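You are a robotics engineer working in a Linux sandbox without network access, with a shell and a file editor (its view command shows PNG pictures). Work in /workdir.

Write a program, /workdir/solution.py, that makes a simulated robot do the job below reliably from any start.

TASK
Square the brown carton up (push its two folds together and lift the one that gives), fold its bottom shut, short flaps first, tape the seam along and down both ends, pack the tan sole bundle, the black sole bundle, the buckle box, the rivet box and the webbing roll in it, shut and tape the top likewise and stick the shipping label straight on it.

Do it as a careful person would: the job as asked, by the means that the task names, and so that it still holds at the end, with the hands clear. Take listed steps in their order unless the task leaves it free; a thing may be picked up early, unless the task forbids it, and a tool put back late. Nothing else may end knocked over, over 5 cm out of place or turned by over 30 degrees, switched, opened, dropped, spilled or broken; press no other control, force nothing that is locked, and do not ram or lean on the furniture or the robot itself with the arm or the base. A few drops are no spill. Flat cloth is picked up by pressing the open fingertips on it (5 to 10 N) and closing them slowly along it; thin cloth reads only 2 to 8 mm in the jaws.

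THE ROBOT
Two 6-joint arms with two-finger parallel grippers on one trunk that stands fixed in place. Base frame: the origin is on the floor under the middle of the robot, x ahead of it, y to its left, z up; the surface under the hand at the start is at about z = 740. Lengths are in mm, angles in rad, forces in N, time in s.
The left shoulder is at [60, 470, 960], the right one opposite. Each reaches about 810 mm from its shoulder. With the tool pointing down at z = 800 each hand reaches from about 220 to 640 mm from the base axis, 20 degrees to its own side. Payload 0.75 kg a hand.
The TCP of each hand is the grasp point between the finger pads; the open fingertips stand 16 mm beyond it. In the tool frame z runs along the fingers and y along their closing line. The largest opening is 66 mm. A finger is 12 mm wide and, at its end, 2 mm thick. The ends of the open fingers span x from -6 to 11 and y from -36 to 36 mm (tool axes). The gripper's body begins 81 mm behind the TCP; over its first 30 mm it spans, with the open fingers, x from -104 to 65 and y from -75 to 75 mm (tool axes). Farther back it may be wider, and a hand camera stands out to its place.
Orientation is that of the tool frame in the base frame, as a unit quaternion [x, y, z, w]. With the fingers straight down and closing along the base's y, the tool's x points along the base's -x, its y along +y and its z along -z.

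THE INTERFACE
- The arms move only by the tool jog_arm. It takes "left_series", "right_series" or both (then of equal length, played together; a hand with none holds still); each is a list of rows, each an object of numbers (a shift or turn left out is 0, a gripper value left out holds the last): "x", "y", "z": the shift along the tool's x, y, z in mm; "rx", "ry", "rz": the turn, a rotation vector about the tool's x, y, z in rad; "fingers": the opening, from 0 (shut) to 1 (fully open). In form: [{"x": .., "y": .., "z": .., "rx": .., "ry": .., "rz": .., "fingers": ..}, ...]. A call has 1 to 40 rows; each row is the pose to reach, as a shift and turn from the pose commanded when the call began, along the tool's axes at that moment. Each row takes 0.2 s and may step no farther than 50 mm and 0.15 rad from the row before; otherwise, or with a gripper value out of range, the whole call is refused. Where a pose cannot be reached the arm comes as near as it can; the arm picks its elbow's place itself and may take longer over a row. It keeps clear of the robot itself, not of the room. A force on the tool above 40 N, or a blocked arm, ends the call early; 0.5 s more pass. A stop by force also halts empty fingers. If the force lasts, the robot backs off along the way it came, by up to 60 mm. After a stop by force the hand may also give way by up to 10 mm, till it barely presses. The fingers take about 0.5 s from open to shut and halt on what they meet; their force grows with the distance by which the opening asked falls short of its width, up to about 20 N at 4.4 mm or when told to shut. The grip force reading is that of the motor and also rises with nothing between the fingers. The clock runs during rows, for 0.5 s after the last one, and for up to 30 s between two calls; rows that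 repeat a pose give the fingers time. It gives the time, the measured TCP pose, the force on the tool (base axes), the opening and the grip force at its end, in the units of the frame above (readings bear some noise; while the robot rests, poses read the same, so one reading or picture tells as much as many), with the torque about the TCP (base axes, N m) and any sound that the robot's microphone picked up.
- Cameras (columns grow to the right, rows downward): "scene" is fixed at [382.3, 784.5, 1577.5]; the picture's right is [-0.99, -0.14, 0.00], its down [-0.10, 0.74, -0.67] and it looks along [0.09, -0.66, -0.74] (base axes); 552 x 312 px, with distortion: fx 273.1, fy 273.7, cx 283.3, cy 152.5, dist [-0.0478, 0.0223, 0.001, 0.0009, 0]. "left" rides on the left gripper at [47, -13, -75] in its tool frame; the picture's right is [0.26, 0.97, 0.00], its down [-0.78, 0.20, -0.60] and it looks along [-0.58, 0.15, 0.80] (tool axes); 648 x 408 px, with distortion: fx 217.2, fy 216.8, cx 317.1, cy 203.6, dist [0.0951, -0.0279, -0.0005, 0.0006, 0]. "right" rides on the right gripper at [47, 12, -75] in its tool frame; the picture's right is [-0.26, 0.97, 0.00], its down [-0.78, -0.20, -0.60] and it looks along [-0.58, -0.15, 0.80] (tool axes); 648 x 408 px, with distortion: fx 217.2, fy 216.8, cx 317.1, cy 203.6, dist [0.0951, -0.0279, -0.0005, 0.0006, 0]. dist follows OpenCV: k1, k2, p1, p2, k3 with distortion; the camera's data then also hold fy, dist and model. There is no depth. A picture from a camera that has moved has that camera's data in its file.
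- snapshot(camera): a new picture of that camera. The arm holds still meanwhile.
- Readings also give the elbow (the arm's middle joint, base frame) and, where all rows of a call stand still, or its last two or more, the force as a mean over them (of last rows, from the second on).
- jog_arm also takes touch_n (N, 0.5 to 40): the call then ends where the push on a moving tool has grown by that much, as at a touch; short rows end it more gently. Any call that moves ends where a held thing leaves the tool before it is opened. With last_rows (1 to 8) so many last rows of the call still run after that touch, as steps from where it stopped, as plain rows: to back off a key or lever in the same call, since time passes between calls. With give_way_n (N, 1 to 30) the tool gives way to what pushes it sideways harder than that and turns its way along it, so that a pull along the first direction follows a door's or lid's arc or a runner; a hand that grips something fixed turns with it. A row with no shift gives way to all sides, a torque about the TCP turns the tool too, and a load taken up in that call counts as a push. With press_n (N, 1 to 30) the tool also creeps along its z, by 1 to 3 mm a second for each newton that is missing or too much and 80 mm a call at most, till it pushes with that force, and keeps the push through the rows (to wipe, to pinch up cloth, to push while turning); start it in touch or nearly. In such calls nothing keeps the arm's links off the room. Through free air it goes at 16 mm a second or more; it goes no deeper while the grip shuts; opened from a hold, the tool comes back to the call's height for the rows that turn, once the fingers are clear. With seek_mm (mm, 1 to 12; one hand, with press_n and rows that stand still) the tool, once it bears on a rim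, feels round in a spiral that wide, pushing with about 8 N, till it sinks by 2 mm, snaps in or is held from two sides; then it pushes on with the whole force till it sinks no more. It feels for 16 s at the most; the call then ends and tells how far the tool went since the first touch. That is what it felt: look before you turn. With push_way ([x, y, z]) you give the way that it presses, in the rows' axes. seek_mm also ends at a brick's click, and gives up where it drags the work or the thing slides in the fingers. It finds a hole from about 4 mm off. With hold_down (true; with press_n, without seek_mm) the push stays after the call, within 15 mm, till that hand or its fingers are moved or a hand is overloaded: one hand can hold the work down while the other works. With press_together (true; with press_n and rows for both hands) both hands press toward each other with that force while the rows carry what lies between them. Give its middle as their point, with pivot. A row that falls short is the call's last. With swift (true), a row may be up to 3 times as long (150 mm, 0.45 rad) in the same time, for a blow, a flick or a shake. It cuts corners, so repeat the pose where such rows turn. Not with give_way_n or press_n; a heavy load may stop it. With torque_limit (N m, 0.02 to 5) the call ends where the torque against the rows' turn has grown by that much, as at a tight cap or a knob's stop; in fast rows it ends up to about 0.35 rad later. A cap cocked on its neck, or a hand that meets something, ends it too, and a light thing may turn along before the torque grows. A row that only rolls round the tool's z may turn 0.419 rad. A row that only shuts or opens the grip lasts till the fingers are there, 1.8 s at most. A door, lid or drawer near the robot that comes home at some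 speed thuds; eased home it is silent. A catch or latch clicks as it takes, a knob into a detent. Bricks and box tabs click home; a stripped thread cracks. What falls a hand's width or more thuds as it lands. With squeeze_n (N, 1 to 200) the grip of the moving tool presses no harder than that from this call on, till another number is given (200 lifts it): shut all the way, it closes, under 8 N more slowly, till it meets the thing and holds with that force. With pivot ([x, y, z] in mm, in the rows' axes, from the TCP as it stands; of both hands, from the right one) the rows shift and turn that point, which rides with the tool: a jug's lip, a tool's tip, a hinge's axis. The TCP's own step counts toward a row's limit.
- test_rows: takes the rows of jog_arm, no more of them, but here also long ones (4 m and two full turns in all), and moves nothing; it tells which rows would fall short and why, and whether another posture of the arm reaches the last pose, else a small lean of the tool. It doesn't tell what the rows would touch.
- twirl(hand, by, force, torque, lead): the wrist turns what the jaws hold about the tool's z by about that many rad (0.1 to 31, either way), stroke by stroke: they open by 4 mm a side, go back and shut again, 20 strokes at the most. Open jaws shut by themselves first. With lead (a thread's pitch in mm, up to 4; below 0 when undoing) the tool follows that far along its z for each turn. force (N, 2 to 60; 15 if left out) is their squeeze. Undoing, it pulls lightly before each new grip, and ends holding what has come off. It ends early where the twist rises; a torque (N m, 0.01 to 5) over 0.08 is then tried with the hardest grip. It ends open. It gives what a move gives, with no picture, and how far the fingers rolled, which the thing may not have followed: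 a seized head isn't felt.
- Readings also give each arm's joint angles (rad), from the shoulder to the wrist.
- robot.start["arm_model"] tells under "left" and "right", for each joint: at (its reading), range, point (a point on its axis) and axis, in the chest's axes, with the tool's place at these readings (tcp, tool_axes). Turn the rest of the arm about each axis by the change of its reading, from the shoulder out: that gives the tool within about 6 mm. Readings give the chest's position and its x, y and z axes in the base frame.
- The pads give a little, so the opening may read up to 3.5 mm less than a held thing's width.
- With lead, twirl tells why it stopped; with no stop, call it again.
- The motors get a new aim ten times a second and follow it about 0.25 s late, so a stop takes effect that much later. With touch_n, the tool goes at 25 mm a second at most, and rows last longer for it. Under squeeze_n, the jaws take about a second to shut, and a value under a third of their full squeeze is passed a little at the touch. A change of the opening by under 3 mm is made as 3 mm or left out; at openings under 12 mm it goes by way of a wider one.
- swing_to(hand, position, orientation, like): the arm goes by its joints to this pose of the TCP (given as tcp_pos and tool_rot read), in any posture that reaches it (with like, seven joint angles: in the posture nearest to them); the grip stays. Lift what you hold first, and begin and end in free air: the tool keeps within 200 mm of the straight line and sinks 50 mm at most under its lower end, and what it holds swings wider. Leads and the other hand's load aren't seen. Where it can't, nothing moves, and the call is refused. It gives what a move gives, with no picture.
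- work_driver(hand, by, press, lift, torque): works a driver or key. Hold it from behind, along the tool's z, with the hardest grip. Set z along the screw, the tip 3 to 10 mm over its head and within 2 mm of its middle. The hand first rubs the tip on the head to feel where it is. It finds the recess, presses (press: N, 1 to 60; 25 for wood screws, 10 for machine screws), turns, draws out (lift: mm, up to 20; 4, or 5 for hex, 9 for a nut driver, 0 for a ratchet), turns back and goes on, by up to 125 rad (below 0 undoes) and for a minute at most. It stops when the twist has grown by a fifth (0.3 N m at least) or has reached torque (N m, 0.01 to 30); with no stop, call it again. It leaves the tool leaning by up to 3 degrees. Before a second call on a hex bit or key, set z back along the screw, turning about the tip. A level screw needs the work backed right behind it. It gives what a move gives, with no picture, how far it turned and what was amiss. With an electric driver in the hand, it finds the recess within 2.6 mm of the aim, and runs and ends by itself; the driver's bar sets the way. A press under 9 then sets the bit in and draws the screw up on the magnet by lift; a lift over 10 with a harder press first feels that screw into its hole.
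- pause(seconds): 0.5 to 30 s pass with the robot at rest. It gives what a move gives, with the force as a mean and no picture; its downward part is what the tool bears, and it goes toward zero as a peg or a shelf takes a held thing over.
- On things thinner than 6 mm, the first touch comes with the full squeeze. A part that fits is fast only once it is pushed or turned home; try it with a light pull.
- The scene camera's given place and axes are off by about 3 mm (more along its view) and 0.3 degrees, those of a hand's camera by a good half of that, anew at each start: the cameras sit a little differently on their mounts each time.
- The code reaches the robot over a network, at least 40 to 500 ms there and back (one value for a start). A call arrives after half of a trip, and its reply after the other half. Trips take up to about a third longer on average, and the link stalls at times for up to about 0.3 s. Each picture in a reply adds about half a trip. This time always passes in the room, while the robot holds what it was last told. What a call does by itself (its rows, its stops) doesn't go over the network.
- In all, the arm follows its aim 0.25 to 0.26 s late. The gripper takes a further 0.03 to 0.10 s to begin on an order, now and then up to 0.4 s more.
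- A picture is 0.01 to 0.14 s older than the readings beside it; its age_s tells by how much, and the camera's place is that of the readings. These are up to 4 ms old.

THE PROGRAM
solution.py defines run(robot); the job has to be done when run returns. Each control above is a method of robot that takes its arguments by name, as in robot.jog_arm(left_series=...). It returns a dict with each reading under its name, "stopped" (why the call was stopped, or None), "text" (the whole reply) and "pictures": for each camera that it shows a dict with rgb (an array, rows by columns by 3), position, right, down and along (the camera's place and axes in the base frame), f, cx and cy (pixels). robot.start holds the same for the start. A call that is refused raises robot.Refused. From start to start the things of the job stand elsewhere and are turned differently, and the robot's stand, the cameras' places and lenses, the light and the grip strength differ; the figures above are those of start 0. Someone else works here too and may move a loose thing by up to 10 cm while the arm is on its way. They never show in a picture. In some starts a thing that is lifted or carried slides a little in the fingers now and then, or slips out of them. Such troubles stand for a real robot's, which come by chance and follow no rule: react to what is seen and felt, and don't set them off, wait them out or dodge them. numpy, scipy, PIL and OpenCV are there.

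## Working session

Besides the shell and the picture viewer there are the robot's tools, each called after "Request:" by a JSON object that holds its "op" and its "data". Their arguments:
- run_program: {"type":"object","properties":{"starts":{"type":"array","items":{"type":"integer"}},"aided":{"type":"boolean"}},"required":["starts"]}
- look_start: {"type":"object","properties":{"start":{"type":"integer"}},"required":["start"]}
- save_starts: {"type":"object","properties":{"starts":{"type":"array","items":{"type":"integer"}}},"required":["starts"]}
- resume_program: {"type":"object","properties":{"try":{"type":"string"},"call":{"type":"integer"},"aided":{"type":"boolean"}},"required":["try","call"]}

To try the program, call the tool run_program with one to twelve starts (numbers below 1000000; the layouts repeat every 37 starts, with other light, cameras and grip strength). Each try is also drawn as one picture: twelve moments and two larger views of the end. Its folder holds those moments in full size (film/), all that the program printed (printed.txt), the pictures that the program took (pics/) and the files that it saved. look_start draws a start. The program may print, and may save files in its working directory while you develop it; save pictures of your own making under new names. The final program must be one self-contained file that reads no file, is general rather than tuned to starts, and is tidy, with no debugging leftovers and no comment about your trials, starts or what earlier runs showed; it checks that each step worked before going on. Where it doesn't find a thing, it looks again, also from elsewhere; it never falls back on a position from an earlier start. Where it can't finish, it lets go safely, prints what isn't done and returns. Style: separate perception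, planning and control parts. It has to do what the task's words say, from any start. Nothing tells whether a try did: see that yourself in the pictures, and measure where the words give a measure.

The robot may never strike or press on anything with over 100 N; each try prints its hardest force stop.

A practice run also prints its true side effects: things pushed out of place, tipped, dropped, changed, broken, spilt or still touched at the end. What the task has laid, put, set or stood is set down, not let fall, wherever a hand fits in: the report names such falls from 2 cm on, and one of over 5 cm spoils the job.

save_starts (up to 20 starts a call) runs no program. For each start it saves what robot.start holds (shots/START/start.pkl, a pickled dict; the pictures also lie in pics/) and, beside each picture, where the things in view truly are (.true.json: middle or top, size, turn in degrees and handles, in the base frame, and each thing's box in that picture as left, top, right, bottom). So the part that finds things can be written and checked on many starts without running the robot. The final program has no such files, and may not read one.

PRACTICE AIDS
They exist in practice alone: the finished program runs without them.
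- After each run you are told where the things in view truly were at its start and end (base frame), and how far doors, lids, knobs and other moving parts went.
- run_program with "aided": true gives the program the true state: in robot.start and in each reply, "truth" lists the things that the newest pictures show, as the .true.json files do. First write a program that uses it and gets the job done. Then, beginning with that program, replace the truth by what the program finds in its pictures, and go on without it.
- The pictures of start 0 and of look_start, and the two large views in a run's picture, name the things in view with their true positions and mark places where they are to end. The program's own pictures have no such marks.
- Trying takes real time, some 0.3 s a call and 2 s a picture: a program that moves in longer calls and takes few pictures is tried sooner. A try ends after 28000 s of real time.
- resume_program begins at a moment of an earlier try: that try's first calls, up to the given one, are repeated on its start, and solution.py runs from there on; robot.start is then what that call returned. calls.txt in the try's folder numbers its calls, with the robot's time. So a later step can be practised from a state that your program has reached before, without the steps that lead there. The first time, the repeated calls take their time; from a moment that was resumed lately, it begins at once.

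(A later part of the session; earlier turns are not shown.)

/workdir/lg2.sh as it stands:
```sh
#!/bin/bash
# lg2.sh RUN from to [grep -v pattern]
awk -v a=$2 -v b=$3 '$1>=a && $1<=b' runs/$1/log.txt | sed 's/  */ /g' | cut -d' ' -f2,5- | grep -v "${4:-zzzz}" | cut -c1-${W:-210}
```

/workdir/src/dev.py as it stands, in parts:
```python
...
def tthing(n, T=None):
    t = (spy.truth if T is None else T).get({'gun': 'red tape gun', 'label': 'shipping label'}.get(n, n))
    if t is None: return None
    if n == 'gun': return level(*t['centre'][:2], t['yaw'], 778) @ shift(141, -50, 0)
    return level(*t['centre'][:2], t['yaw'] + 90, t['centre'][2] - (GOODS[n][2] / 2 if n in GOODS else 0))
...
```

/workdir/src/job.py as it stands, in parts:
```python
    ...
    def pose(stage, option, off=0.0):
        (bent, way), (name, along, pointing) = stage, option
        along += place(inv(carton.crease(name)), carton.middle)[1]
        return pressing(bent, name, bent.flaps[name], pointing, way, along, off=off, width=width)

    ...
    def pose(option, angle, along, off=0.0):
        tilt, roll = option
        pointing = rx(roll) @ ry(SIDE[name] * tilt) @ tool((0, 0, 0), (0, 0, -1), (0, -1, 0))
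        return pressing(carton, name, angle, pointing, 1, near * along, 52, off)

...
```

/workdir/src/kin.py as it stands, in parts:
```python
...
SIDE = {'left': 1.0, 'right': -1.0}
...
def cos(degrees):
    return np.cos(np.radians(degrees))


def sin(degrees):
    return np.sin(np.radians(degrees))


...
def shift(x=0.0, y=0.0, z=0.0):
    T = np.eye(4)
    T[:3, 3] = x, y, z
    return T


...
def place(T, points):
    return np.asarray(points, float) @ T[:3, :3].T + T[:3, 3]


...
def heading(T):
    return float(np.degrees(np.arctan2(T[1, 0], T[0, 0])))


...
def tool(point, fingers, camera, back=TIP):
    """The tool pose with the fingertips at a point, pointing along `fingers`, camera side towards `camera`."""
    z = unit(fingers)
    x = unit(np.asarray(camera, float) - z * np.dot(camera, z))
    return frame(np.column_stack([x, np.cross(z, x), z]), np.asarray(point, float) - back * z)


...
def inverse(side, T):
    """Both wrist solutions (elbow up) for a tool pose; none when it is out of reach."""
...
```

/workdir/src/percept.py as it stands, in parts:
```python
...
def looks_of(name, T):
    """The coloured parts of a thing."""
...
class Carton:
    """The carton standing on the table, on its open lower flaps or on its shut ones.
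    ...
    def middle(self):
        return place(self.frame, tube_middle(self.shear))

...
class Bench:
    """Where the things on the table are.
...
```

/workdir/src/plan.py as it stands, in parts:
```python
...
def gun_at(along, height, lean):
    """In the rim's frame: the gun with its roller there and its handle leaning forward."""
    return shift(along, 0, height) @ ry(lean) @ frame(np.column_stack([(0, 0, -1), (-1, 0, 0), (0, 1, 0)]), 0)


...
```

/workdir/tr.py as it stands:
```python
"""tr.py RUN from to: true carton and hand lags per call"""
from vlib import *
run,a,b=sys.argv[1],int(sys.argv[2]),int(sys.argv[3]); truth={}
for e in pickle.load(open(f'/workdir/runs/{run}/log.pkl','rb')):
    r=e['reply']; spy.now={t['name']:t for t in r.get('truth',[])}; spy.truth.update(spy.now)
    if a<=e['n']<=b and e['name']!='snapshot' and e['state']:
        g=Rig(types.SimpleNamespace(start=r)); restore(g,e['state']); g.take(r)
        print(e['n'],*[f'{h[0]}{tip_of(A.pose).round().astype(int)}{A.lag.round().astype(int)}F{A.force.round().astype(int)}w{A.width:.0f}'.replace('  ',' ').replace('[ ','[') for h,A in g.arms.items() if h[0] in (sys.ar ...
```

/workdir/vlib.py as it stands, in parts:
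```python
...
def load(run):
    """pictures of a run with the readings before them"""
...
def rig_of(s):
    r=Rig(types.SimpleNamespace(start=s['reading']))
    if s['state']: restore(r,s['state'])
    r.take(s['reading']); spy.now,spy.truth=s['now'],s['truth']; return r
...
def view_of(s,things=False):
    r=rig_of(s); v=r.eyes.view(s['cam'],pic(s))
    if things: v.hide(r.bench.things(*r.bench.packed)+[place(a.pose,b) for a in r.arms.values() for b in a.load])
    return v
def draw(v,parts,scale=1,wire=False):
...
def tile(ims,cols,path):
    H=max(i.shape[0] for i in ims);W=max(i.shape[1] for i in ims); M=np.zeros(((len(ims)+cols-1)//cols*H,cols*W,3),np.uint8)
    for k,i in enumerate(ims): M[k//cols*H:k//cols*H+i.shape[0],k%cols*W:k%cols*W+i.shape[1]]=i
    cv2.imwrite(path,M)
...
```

```bash
cd /workdir && cat > t5.py <<'E'
from vlib import *
Ls=pickle.load(open('layouts.pkl','rb'))
G=tool((-172,33,-12),(sin(36),0,-cos(36)),(-1,0,0))
for k in range(37):
    T=Ls[k]['gun']; c=place(T,(-141,50,0))
    print(k,c[:2].round(),round(heading(T)),*[np.degrees(inverse('left',shift(z=h)@T@G)[0])[[3,4,5]].round().astype(int) for h in (0,48,105)],end=' | ' if k%2==0 else '\n')
print()
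for legs in (True,False):
  for y in (-18,60):
    c=Carton(385,y,45,90,legs)
    print(legs,y,*[np.degrees(inverse('left',c.rim@gun_at(*s)@G)[0])[[3,4,5]].round().astype(int) for s in ((-150,-43,0),(-96,15,5),(0,15,10),(90,15,35),(134,-12,77),(126,-36,77),(130,-37,24))])
E
python3 t5.py
```

```text
0 [455. 356.] -2 [-128   19  151] [-97  15 118] [-54  19  74] | 1 [454. 310.] 0 [-105   21  137] [-80  21 111] [-55  26  83]
2 [438. 310.] -4 [-116   21  145] [-88  19 116] [-56  23  81] | 3 [454. 260.] 0 [-88  24 126] [-70  26 106] [-52  31  86]
4 [494. 308.] -2 [-102   18  128] [-75  18 100] [-49  23  72] | 5 [454. 260.] 0 [-88  24 126] [-70  26 106] [-52  31  86]
6 [417. 310.] -2 [-112   23  147] [-87  22 119] [-58  26  88] | 7 [454. 360.] 0 [-125   20  150] [-94  16 118] [-55  20  77]
8 [507. 312.] -1 [-98  17 124] [-72  18  96] [-48  23  70] | 9 [454. 360.] 0 [-125   20  150] [-94  16 118] [-55  20  77]
10 [453. 309.] 3 [-98  23 134] [-77  23 111] [-55  28  86] | 11 [416. 308.] -1 [-109   24  145] [-85  23 119] [-57  27  89]
12 [427. 258.] 2 [-86  27 130] [-70  29 111] [-53  34  92] | 13 [455. 262.] -2 [-92  23 127] [-72  24 106] [-52  29  84]
14 [473. 408.] -2 [-150   17  162] [-116    9  128] [-43  12  54] | 15 [424. 307.] 0 [-106   24  143] [-82  23 117] [-57  27  89]
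16 [504. 360.] 0 [-116   15  137] [-82  14 102] [-47  19  65] | 17 [493. 257.] 1 [-80  23 115] [-64  25  97] [-49  31  80]
18 [553. 361.] 0 [-98  12 115] [-64  13  80] [-38  20  53] | 19 [411. 206.] -1 [-77  29 124] [-64  32 109] [-51  38  93]
20 [427. 262.] -2 [-94  24 133] [-75  25 111] [-55  30  89] | 21 [458. 355.] 1 [-119   20  146] [-90  17 116] [-55  21  78]
22 [504. 260.] 0 [-81  22 113] [-63  24  94] [-47  30  76] | 23 [454. 360.] 0 [-125   20  150] [-94  16 118] [-55  20  77]
24 [504. 260.] 0 [-81  22 113] [-63  24  94] [-47  30  76] | 25 [447. 308.] -1 [-107   21  139] [-82  21 112] [-55  25  83]
26 [504. 310.] 0 [-96  18 123] [-72  19  97] [-48  24  72] | 27 [509. 307.] -6 [-108   14  128] [-74  14  93] [-44  20  61]
28 [455. 356.] 4 [-113   21  143] [-86  20 115] [-56  24  83] | 29 [454. 310.] 0 [-105   21  137] [-80  21 111] [-55  26  83]
30 [454. 210.] 0 [-75  28 116] [-62  31 102] [-49  36  87] | 31 [419. 209.] 2 [-74  31 122] [-62  34 108] [-51  39  94]
32 [454. 210.] 0 [-75  28 116] [-62  31 102] [-49  36  87] | 33 [490. 360.] 5 [-106   19  134] [-80  19 106] [-52  23  77]
34 [417. 257.] -2 [-93  25 134] [-74  26 113] [-55  31  91] | 35 [454. 210.] 0 [-75  28 116] [-62  31 102] [-49  36  87]
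36 [457. 312.] -5 [-117   19  143] [-88  17 112] [-53  21  76] | 
True -18 [ -40   48 -128] [ -28   46 -139] [  -8   35 -157] [ 54  43 154] [ 91  70 143] [ 93  70 139] [ 50  35 147]
True 60 [ -45   40 -120] [ -28   38 -139] [   1   31 -169] [ 60  49 144] [ 88  78 142] [ 89  77 138] [ 57  41 134]
False -18 [ -50   39 -114] [ -37   34 -127] [ -13   21 -152] [ 69  36 135] [ 95  71 134] [ 96  70 130] [ 69  28 125]
False 60 [ -60   32 -102] [ -41   26 -124] [   2   16 -170] [ 72  44 126] [ 90  78 133] [ 91  77 130] [ 74  35 114]
```

```bash
cd /workdir && cat > t6.py <<'E'
from vlib import *
ims=[]
for run,n in (('077_start14',277),('077_start0',369),('077_start18',287),('077_start14',256)):
    s=[s for s in load(run) if s['n']==n][0]; r=rig_of(s); v=view_of(s); L=r.arms['left']
    T=L.pose@L.held if L.holds else tthing('gun',s['now'])
    ims.append(draw(v,looks_of('gun',T),1,wire=True))
tile(ims,2,'v/a.png')
E
python3 t6.py; grep -h MOVED runs/07[37]_*/log.txt | sed 's/  */ /g' | cut -c1-110 | head -20
```

```text
 335 640s 11.0m MOVED tan sole bundle [ 0. 5. -4.] [373.0, 12.0, 767.0] -86.0 0
 355 669s 11.5m MOVED black sole bundle [ 1. -1. -7.] [382.0, -99.0, 767.0] -85.0 2
 372 693s 12.0m MOVED buckle box [ 0. -1. -14.] [414.0, -44.0, 762.0] -87.0 0
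 393 723s 12.5m MOVED rivet box [ 0. -1. -14.] [337.0, -50.0, 760.0] -87.0 0
 400 732s 12.6m MOVED webbing roll [-2. 17. 1.] [543.0, -386.0, 762.0] -90.0 0
 401 735s 12.7m MOVED webbing roll [-10. 69. -1.] [533.0, -317.0, 761.0] -85.0 0
 421 760s 13.1m MOVED webbing roll [ 0. 0. -6.] [400.0, -46.0, 792.0] -80.0 0
 624 1155s 22.5m MOVED shipping label [0. 0. 5.] [525.0, 460.0, 829.0] -90.0 1
 633 1183s 23.3m MOVED shipping label [-3. -2. -6.] [350.0, 0.0, 851.0] -41.0 2
 634 1185s 23.4m MOVED shipping label [ 0. 0. -6.] [350.0, 0.0, 845.0] -41.0 1
 645 1212s 24.1m MOVED shipping label [ 4. -11. 0.] [354.0, -11.0, 845.0] -49.0 0
 646 1221s 24.4m MOVED shipping label [-17. 11. 0.] [337.0, 0.0, 845.0] -56.0 0
 647 1226s 24.7m MOVED shipping label [ 13. -28. 0.] [350.0, -28.0, 845.0] -70.0 0
 89 137s 2.4m MOVED red tape gun [-3. 14. 0.] [450.0, 275.0, 778.0] -12.0 0
 404 761s 13.0m MOVED tan sole bundle [-1. 4. -7.] [349.0, 61.0, 767.0] -90.0 0
 425 792s 13.6m MOVED black sole bundle [ 0. -1. -6.] [353.0, -52.0, 766.0] -96.0 0
 444 820s 14.1m MOVED buckle box [ 1. 0. -9.] [390.0, 2.0, 762.0] -90.0 0
 464 850s 14.6m MOVED rivet box [ -3. 0. -11.] [312.0, 0.0, 760.0] -92.0 0
 485 880s 15.0m MOVED webbing roll [ 1. 0. -8.] [372.0, 2.0, 792.0] -90.0 0
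 686 1287s 25.3m MOVED shipping label [1. 0. 6.] [526.0, 510.0, 830.0] -91.0 5
```

View /workdir/v/a.png

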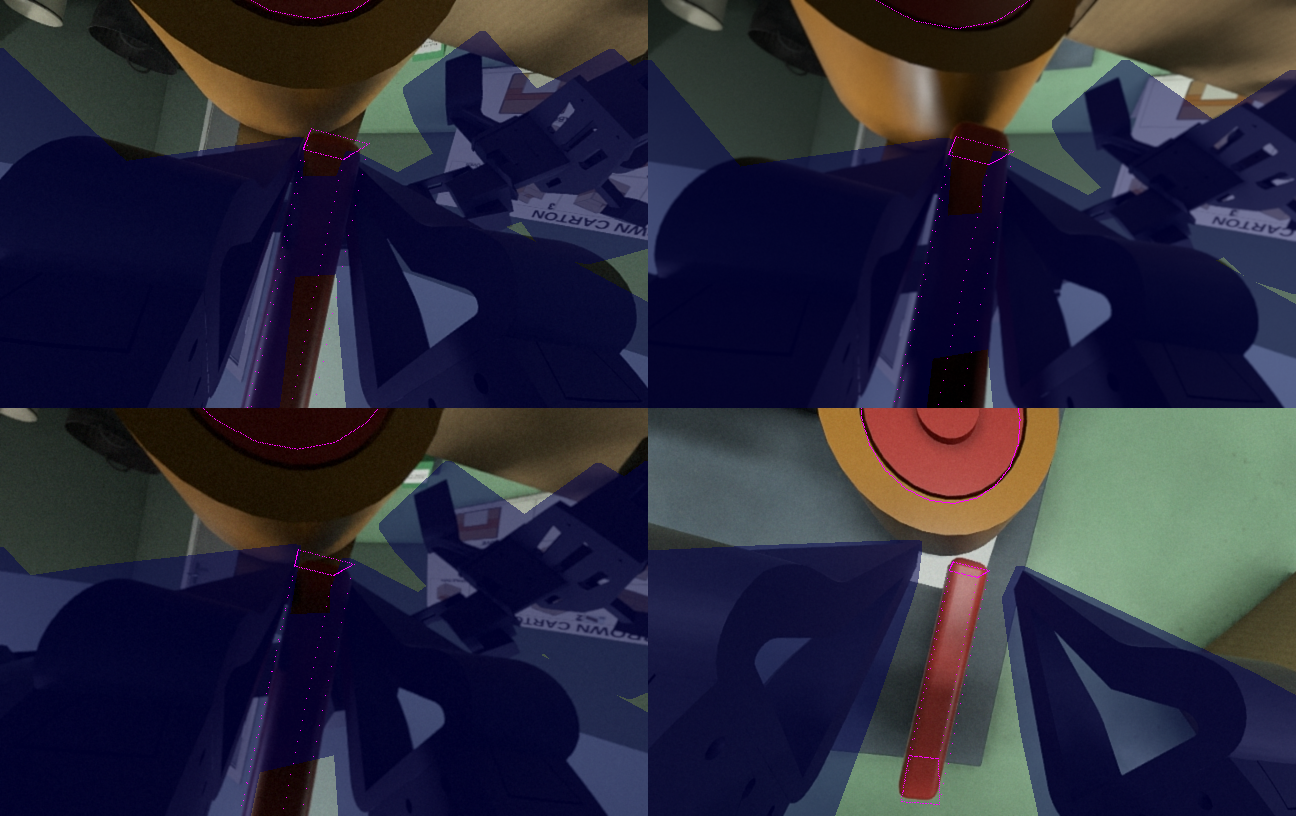

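```bash
cd /workdir && python3 tr.py 077_start0 308 319 | cut -c1-170; echo; python3 tr.py 077_start14 577 588 | cut -c1-170; grep -h "longs\|held" runs/077_start18/log.txt runs/077_start6/log.txt runs/077_start14/log.txt | grep -A1 longs | sed 's/  */ /g' | cut -c1-170 | grep -v '^--'
```

```text
308 l[458 23 951][1 -1 1]F[-2 1 1]w3 r[298 -42 953][0 2 2]F[-1 -1 1]w3 L 382,-11 h54.7 sh88 f50 l89 b52 r89
309 l[457 25 955][0 0 -4]F[-1 0 -3]w3 r[297 -42 959][-2 2 -2]F[0 0 -4]w3 L 379,-10 h55.1 sh88 f48 l89 b52 r89 tilt1 up6
310 l[464  2 959][0 0 0]F[-6 3 0]w3 r[294 -36 960][-1 1 -1]F[2 2 -2]w3 L 383,-19 h44.5 sh88 f50 l89 b51 r89 tilt1 up9
311 l[464  1 952][0 0 3]F[1 0 2]w3 r[294 -35 953][-1 1 2]F[0 -1 5]w3 L 383,-19 h44.3 sh88 f50 l89 b52 r89
312 l[458  6 939][-1 0 2]F[0 0 3]w3 r[294 -35 952][-1 1 1]F[0 1 5]w3 L 382,-19 h44.2 sh88 f50 l89 b69 r89
313 l[465 11 935][6 5 -2]F[1 0 6]w2 r[302 -38 959][0 4 23]F[-8 -6 29]w7 L 385,-15 h45.1 sh89 f53 l96 b76 r89 tilt4 up6
314 l[464 10 935][5 4 -2]F[1 -2 5]w2 r[301 -39 960][0 4 24]F[-7 -5 28]w7 L 385,-15 h45.1 sh89 f53 l97 b76 r89 tilt4 up6
315 l[474  9 944][8 9 -9]F[-6 9 -7]w8 r[311 -40 972][10 2 36]F[-7 -11 31]w3 L 389,-8 h43.7 sh89 f55 l96 b74 r89 tilt12 up19
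316 l[474  7 948][8 8 -5]F[2 0 2]w21 r[309 -39 970][8 4 34]F[0 -2 26]w3 L 388,-8 h44.3 sh89 f55 l97 b74 r89 tilt10 up17
317 l[460 19 951][-17 -16 -18]F[6 -12 -9]w22 r[299 -34 969][-2 8 32]F[-3 1 23]w3 L 378,1 h46.3 sh88 f56 l99 b74 r89 tilt11 up18
318 l[479 38 962][2 4 -7]F[5 -3 -2]w22 r[291 -31 959][1 1 2]F[1 -1 -2]w3 L 385,-14 h45.5 sh90 f39 l87 b52 r87
319 l[479 38 962][2 4 -7]F[5 -2 -2]w22 r[290 -31 958][0 1 1]F[1 -1 -3]w22 L 386,-14 h45.4 sh90 f42 l87 b52 r87

577 l[366 121 874][0 -1 0]F[1 -1 5]w2 r[244 -26 888][0 1 1]F[-3 -2 0]w2 U 316,48 h88.4 sh91 f14 l87 b48 r86
578 l[365 121 884][-2 -1 0]F[2 -3 0]w2 r[243 -27 896][-1 0 -1]F[-1 2 -6]w2 U 315,47 h88.9 sh91 f15 l87 b46 r86 tilt1 up8
579 l[473 83 888][1 1 4]F[-5 2 0]w2 r[283 57 898][2 0 1]F[-2 -4 -3]w2 U 386,61 h45.4 sh91 f16 l87 b45 r86 tilt2 up12
580 l[473 83 874][0 1 1]F[-6 1 0]w2 r[282 58 889][0 1 2]F[0 1 1]w2 U 385,62 h45.4 sh91 f14 l87 b46 r86
581 l[466 88 860][0 0 1]F[1 0 2]w2 r[284 58 890][2 1 2]F[1 0 3]w2 U 385,62 h45.1 sh91 f14 l89 b68 r88
582 l[472 94 858][7 5 -1]F[5 -3 3]w2 r[313 38 885][9 2 27]F[-8 -12 29]w3 U 388,68 h46.7 sh91 f56 l89 b74 r89 tilt7 up9
583 l[473 94 859][7 5 0]F[5 -2 4]w3 r[314 37 885][10 1 27]F[-8 -15 29]w3 U 389,69 h46.7 sh91 f56 l89 b74 r89 tilt7 up10
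584 l[482 92 867][9 11 -8]F[-3 4 0]w6 r[322 39 893][18 3 35]F[-6 -11 23]w2 U 396,74 h44.9 sh91 f57 l89 b72 r88 tilt12 up19
585 l[482 92 868][9 11 -7]F[0 1 0]w22 r[319 41 890][15 5 32]F[1 0 18]w3 U 394,75 h45.4 sh91 f57 l89 b73 r88 tilt10 up16
586 l[468 102 873][-16 -14 -18]F[5 -8 -11]w23 r[312 44 890][8 8 32]F[-1 0 17]w3 U 386,82 h47.5 sh91 f57 l89 b73 r88 tilt10 up18
587 l[483 118 886][-2 2 -4]F[5 -2 -1]w22 r[297 47 882][3 1 3]F[1 0 -2]w2 U 385,63 h45.2 sh91 f37 l87 b42 r87
588 l[483 118 886][-2 2 -4]F[5 -2 -2]w22 r[295 48 882][1 2 3]F[1 1 -2]w22 U 385,63 h45.1 sh91 f28 l87 b42 r86
 198 349s 5.9m longs right [50, 55] (-12.0, 7, -1)
 231 414s 7.0m held L 421,-16 h45.2 sh91 f78 l89 b59 r89 tilt4 up6 l tip[506 13 954] lag[ 2 0 18] F[ 0 0 11] w4 r tip[337 -49 935] lag[ 1 -1 -2] F[3 4 2] w3
 621 1151s 19.7m longs left [45, 35] (24.0, 7, -1)
 653 1210s 21.2m held U 427,-11 h52.5 sh90 f55 l89 b76 r89 tilt2 up3 l tip[507 20 853] lag[ 5 10 -6] F[1 2 4] w3 r tip[347 -46 873] lag[10 0 14] F[ -6 -10 21] w6
 676 1236s 21.8m longs left [40, 35] None
 700 1270s 22.6m held U 420,-12 h46.5 sh90 f45 l89 b72 r89 tilt2 up2 l tip[504 13 857] lag[ 3 5 -1] F[ 3 -2 4] w2 r tip[333 -36 882] lag[-6 8 24] F[-13 -10 28] w14
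 723 1296s 23.2m longs left [40, 35] None
 746 1329s 24.0m held U 421,-14 h46.4 sh90 f45 l89 b72 r94 tilt2 up3 l tip[505 11 857] lag[ 4 2 -2] F[ 4 -3 4] w2 r tip[334 -36 883] lag[-5 9 24] F[-14 -10 29] w14
 769 1355s 24.5m longs left [40, 35] None
 793 1389s 25.3m held U 422,-13 h46.5 sh90 f44 l88 b72 r89 l tip[503 11 856] lag[ 2 3 -2] F[ 2 -1 4] w2 r tip[335 -36 882] lag[-4 8 24] F[-14 -10 30] w15
 262 424s 7.1m longs left [55, 40] (24.0, 7, -1)
 291 476s 8.1m held L 384,-12 h45.9 sh91 f58 l90 b77 r89 tilt4 up7 l tip[470 13 935] lag[ 1 1 -2] F[ 0 -3 2] w3 r tip[302 -44 955] lag[ 1 4 18] F[-1 -2 19] w4
 187 318s 5.6m longs right [55, 55] (-24.0, 7, 1)
 219 369s 6.5m held L 386,63 h46.5 sh92 f69 l89 b68 r89 l tip[463 88 937] lag[-4 -2 0] F[-1 0 3] w2 r tip[305 34 940] lag[3 0 3] F[1 1 2] w2
 553 966s 17.1m longs left [55, 35] (24.0, 7, -1)
 583 1019s 18.5m held U 389,69 h46.7 sh91 f56 l89 b74 r89 tilt7 up10 l tip[473 94 859] lag[7 5 0] F[ 5 -2 4] w3 r tip[314 37 885] lag[10 1 27] F[ -8 -15 29] w3
 606 1044s 19.1m longs left [55, 35] None
 630 1074s 19.8m held U 389,69 h46.1 sh91 f56 l89 b74 r89 tilt6 up9 l tip[473 93 859] lag[7 4 0] F[ 4 -2 5] w2 r tip[312 38 884] lag[ 8 2 25] F[ -9 -14 30] w3
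```

```bash
cd /workdir
W=150 ./lg2.sh 077_start6 30 150 'share\|refine' | head -50; python3 tr.py 077_start6 40 60 | cut -c1-150; python3 - <<'E'
from vlib import *
Ls=pickle.load(open('layouts.pkl','rb'))
for k in range(37):
    L=Ls[k]; b=Bench(L); f=b.carton
    if abs(f.yaw)>11: print(k,f.middle.round(),round(f.yaw),*[(h,b.boards[h][:2,3].round(),round(heading(b.boards[h]))) for h in SIDE],b.edge[0,3].round())
E
```

```text
32 cal gun[2, -2, 0, 1] label[1, -5, 0, 0] rivet[-1, -2, 0, 0] webbi[-1, -2, 0, 0] tan s[-1, -2, 0, 0] black[-1, -2, 0, 0] flat [352.5 72.7] 68.8 TRUE
32 > look_for buckle box
34 done T 353,75 h68.8 sh2 
34 == 1 squaring the carton up
34 > shift_flat T 383,102 h12.0 sh2 
34 chose {'left': ('left', -90, 0, -20), 'right': ('right', -90, 0, 0)}
53 MOVED shipping label [-1. 15. 0.] [493.0, 472.0, 824.0] -98.0 0
54 MOVED shipping label [-2. 6. 0.] [491.0, 478.0, 824.0] -101.0 0
59 done T 321,123 h65.2 sh2 
60 MOVED red tape gun [-25. 34. 0.] [392.0, 344.0, 778.0] -11.0 0
61 MOVED tape and label board [-13. 33. 0.] [413.0, 417.0, 744.0] -101.0 0
61 MOVED label feeder [-3. 18. 0.] [517.0, 473.0, 786.0] -101.0 0
64 SEEN T 320,120 h64.7 sh2 (0.85) TRUE T 321,123 h65.3 sh2 
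64 > shift_flat T 383,100 h12.0 sh2 
64 TROUBLE the hands have no room to shift the carton ['square_up', 'shift_flat', 'choose_both']
64 > recover
66 grip r tip[ 334 -210 883] lag[0 0 0] F[ 1 1 -3] w66
68 grip l tip[436 253 901] lag[-1 0 1] F[ 3 0 -2] w66
69 done T 321,123 h65.3 sh2 
74 SEEN T 319,120 h65.1 sh2 (0.82) TRUE T 321,123 h65.1 sh2 
74 > shift_flat T 383,99 h12.0 sh2 
74 chose {'left': ('left', -90, 0, -20), 'right': ('right', -90, 0, 0)}
91 MOVED shipping label [13. 17. 0.] [504.0, 495.0, 824.0] -105.0 0
91 MOVED red tape gun [ 4. 24. 0.] [396.0, 368.0, 778.0] -15.0 0
92 MOVED shipping label [12. 12. 0.] [516.0, 507.0, 824.0] -108.0 0
92 MOVED red tape gun [ 7. 17. 0.] [403.0, 385.0, 778.0] -17.0 0
97 done T 338,132 h30.6 sh2 
99 MOVED tape and label board [19. 39. 0.] [432.0, 456.0, 744.0] -108.0 0
99 MOVED label feeder [24. 27. 0.] [541.0, 500.0, 786.0] -108.0 0
102 SEEN T 337,128 h31.2 sh2 (0.74) TRUE T 338,132 h30.5 sh2 
102 > shift_flat T 378,103 h12.0 sh2 
102 chose {'left': ('left', -90, 0, -35), 'right': ('right', -90, 0, 0)}
124 done T 379,106 h11.4 sh2 
129 SEEN T 380,100 h11.4 sh2 (0.76) TRUE T 379,106 h11.3 sh2 
129 > shift_flat T 455,99 h0.0 sh2 
129 chose {'left': ('left', 0, 0, 0), 'right': ('right', 0, 0, 0)}
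43 l[464 146 770][0 1 2]F[0 -1 1]w66 r[390 -56 765][2 1 1]F[0 0 2]w66 T 353,75 h69.0 sh2 
44 l[463 141 754][1 0 1]F[-3 3 1]w66 r[392 -52 749][2 1 0]F[-3 -3 1]w66 T 353,75 h69.0 sh2 
45 l[465 142 752][2 1 0]F[-2 3 1]w66 r[389 -53 748][-1 0 -1]F[-3 -4 1]w66 T 353,75 h69.0 sh2 
46 l[463 136 753][3 1 1]F[-3 3 2]w66 r[391 -47 748][-1 -1 -1]F[-3 -5 2]w66 T 353,76 h68.9 sh2 
47 l[462 137 752][2 2 0]F[1 7 0]w66 r[391 -46 748][-1 1 0]F[-5 -8 1]w66 T 354,77 h68.9 sh2 
48 l[461 136 765][0 1 -3]F[4 5 -4]w66 r[389 -45 759][-4 2 -6]F[1 -2 -3]w66 T 352,77 h68.8 sh5 
49 l[465 131 769][0 -2 1]F[-1 7 1]w66 r[380 -45 759][-3 -1 -6]F[2 0 -3]w66 T 352,80 h64.3 sh6  tilt1 up3
50 l[466 127 766][-4 -2 -2]F[-4 8 1]w66 r[374 -45 758][1 -5 -7]F[2 -3 -3]w66 T 352,82 h61.3 sh5  tilt1 up3
51 l[472 119 765][-7 -1 -3]F[-5 8 1]w66 r[368 -50 753][12 -19 -11]F[2 -7 -3]w66 T 349,81 h58.9 sh4  tilt1 up3
52 l[482 110 765][-4 2 -3]F[-4 9 0]w66 r[366 -55 753][26 -36 -12]F[-6 -24  0]w66 T 346,80 h57.9 sh4  tilt1 up3
53 l[477 81 769][-14 -14  1]F[-5 3 1]w66 r[343 -22 760][18 -17 -5]F[-3 -14  1]w66 T 327,114 h58.6 sh2  tilt3 up8
54 l[478 67 768][-16 -15  0]F[-5 4 2]w66 r[339 -11 763][24 -18 -2]F[-2 -15  2]w66 T 319,131 h60.0 sh2  tilt3 up9
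55 l[476 49 768][-18 -14  0]F[-6 4 1]w66 r[332 -12 760][23 -18 -5]F[4 3 -2]w66 T 318,130 h59.7 sh2  tilt3 up7
56 l[476 31 769][-19 -15  1]F[-6 4 1]w66 r[319 -4 762][14 -7 -3]F[2 2 -2]w66 T 319,131 h60.1 sh2 
57 l[479 28 758][-15 -18  6]F[-1 2 2]w66 r[318 -1 752][13 -5 3]F[-2 -3 4]w66 T 319,131 h59.9 sh2  tilt2 up3
58 l[502 45 757][0 -2 4]F[-4 4 0]w66 r[297  1 748][-1 -1 -1]F[2 4 -2]w66 T 320,125 h63.9 sh2  tilt2 up4
59 l[505 50 790][2 2 -2]F[0 0 -3]w66 r[291  3 785][-6 1 -4]F[0 0 -2]w66 T 321,123 h65.2 sh2 
60 l[439 254 899][3 1 -2]F[4 0 -2]w66 r[291  4 787][-5 2 -2]F[0 1 -2]w66 T 321,123 h65.2 sh2 
5 [422. -30. 746.] -16 ('left', array([455., 338.]), 1) ('right', array([ 478., -371.]), -13) 250.0
6 [428.  46. 746.] 69 ('left', array([426., 381.]), -2) ('right', array([ 451., -315.]), -4) 199.0
25 [448.  19. 746.] 16 ('left', array([450., 386.]), 0) ('right', array([ 462., -312.]), 5) 250.0
```

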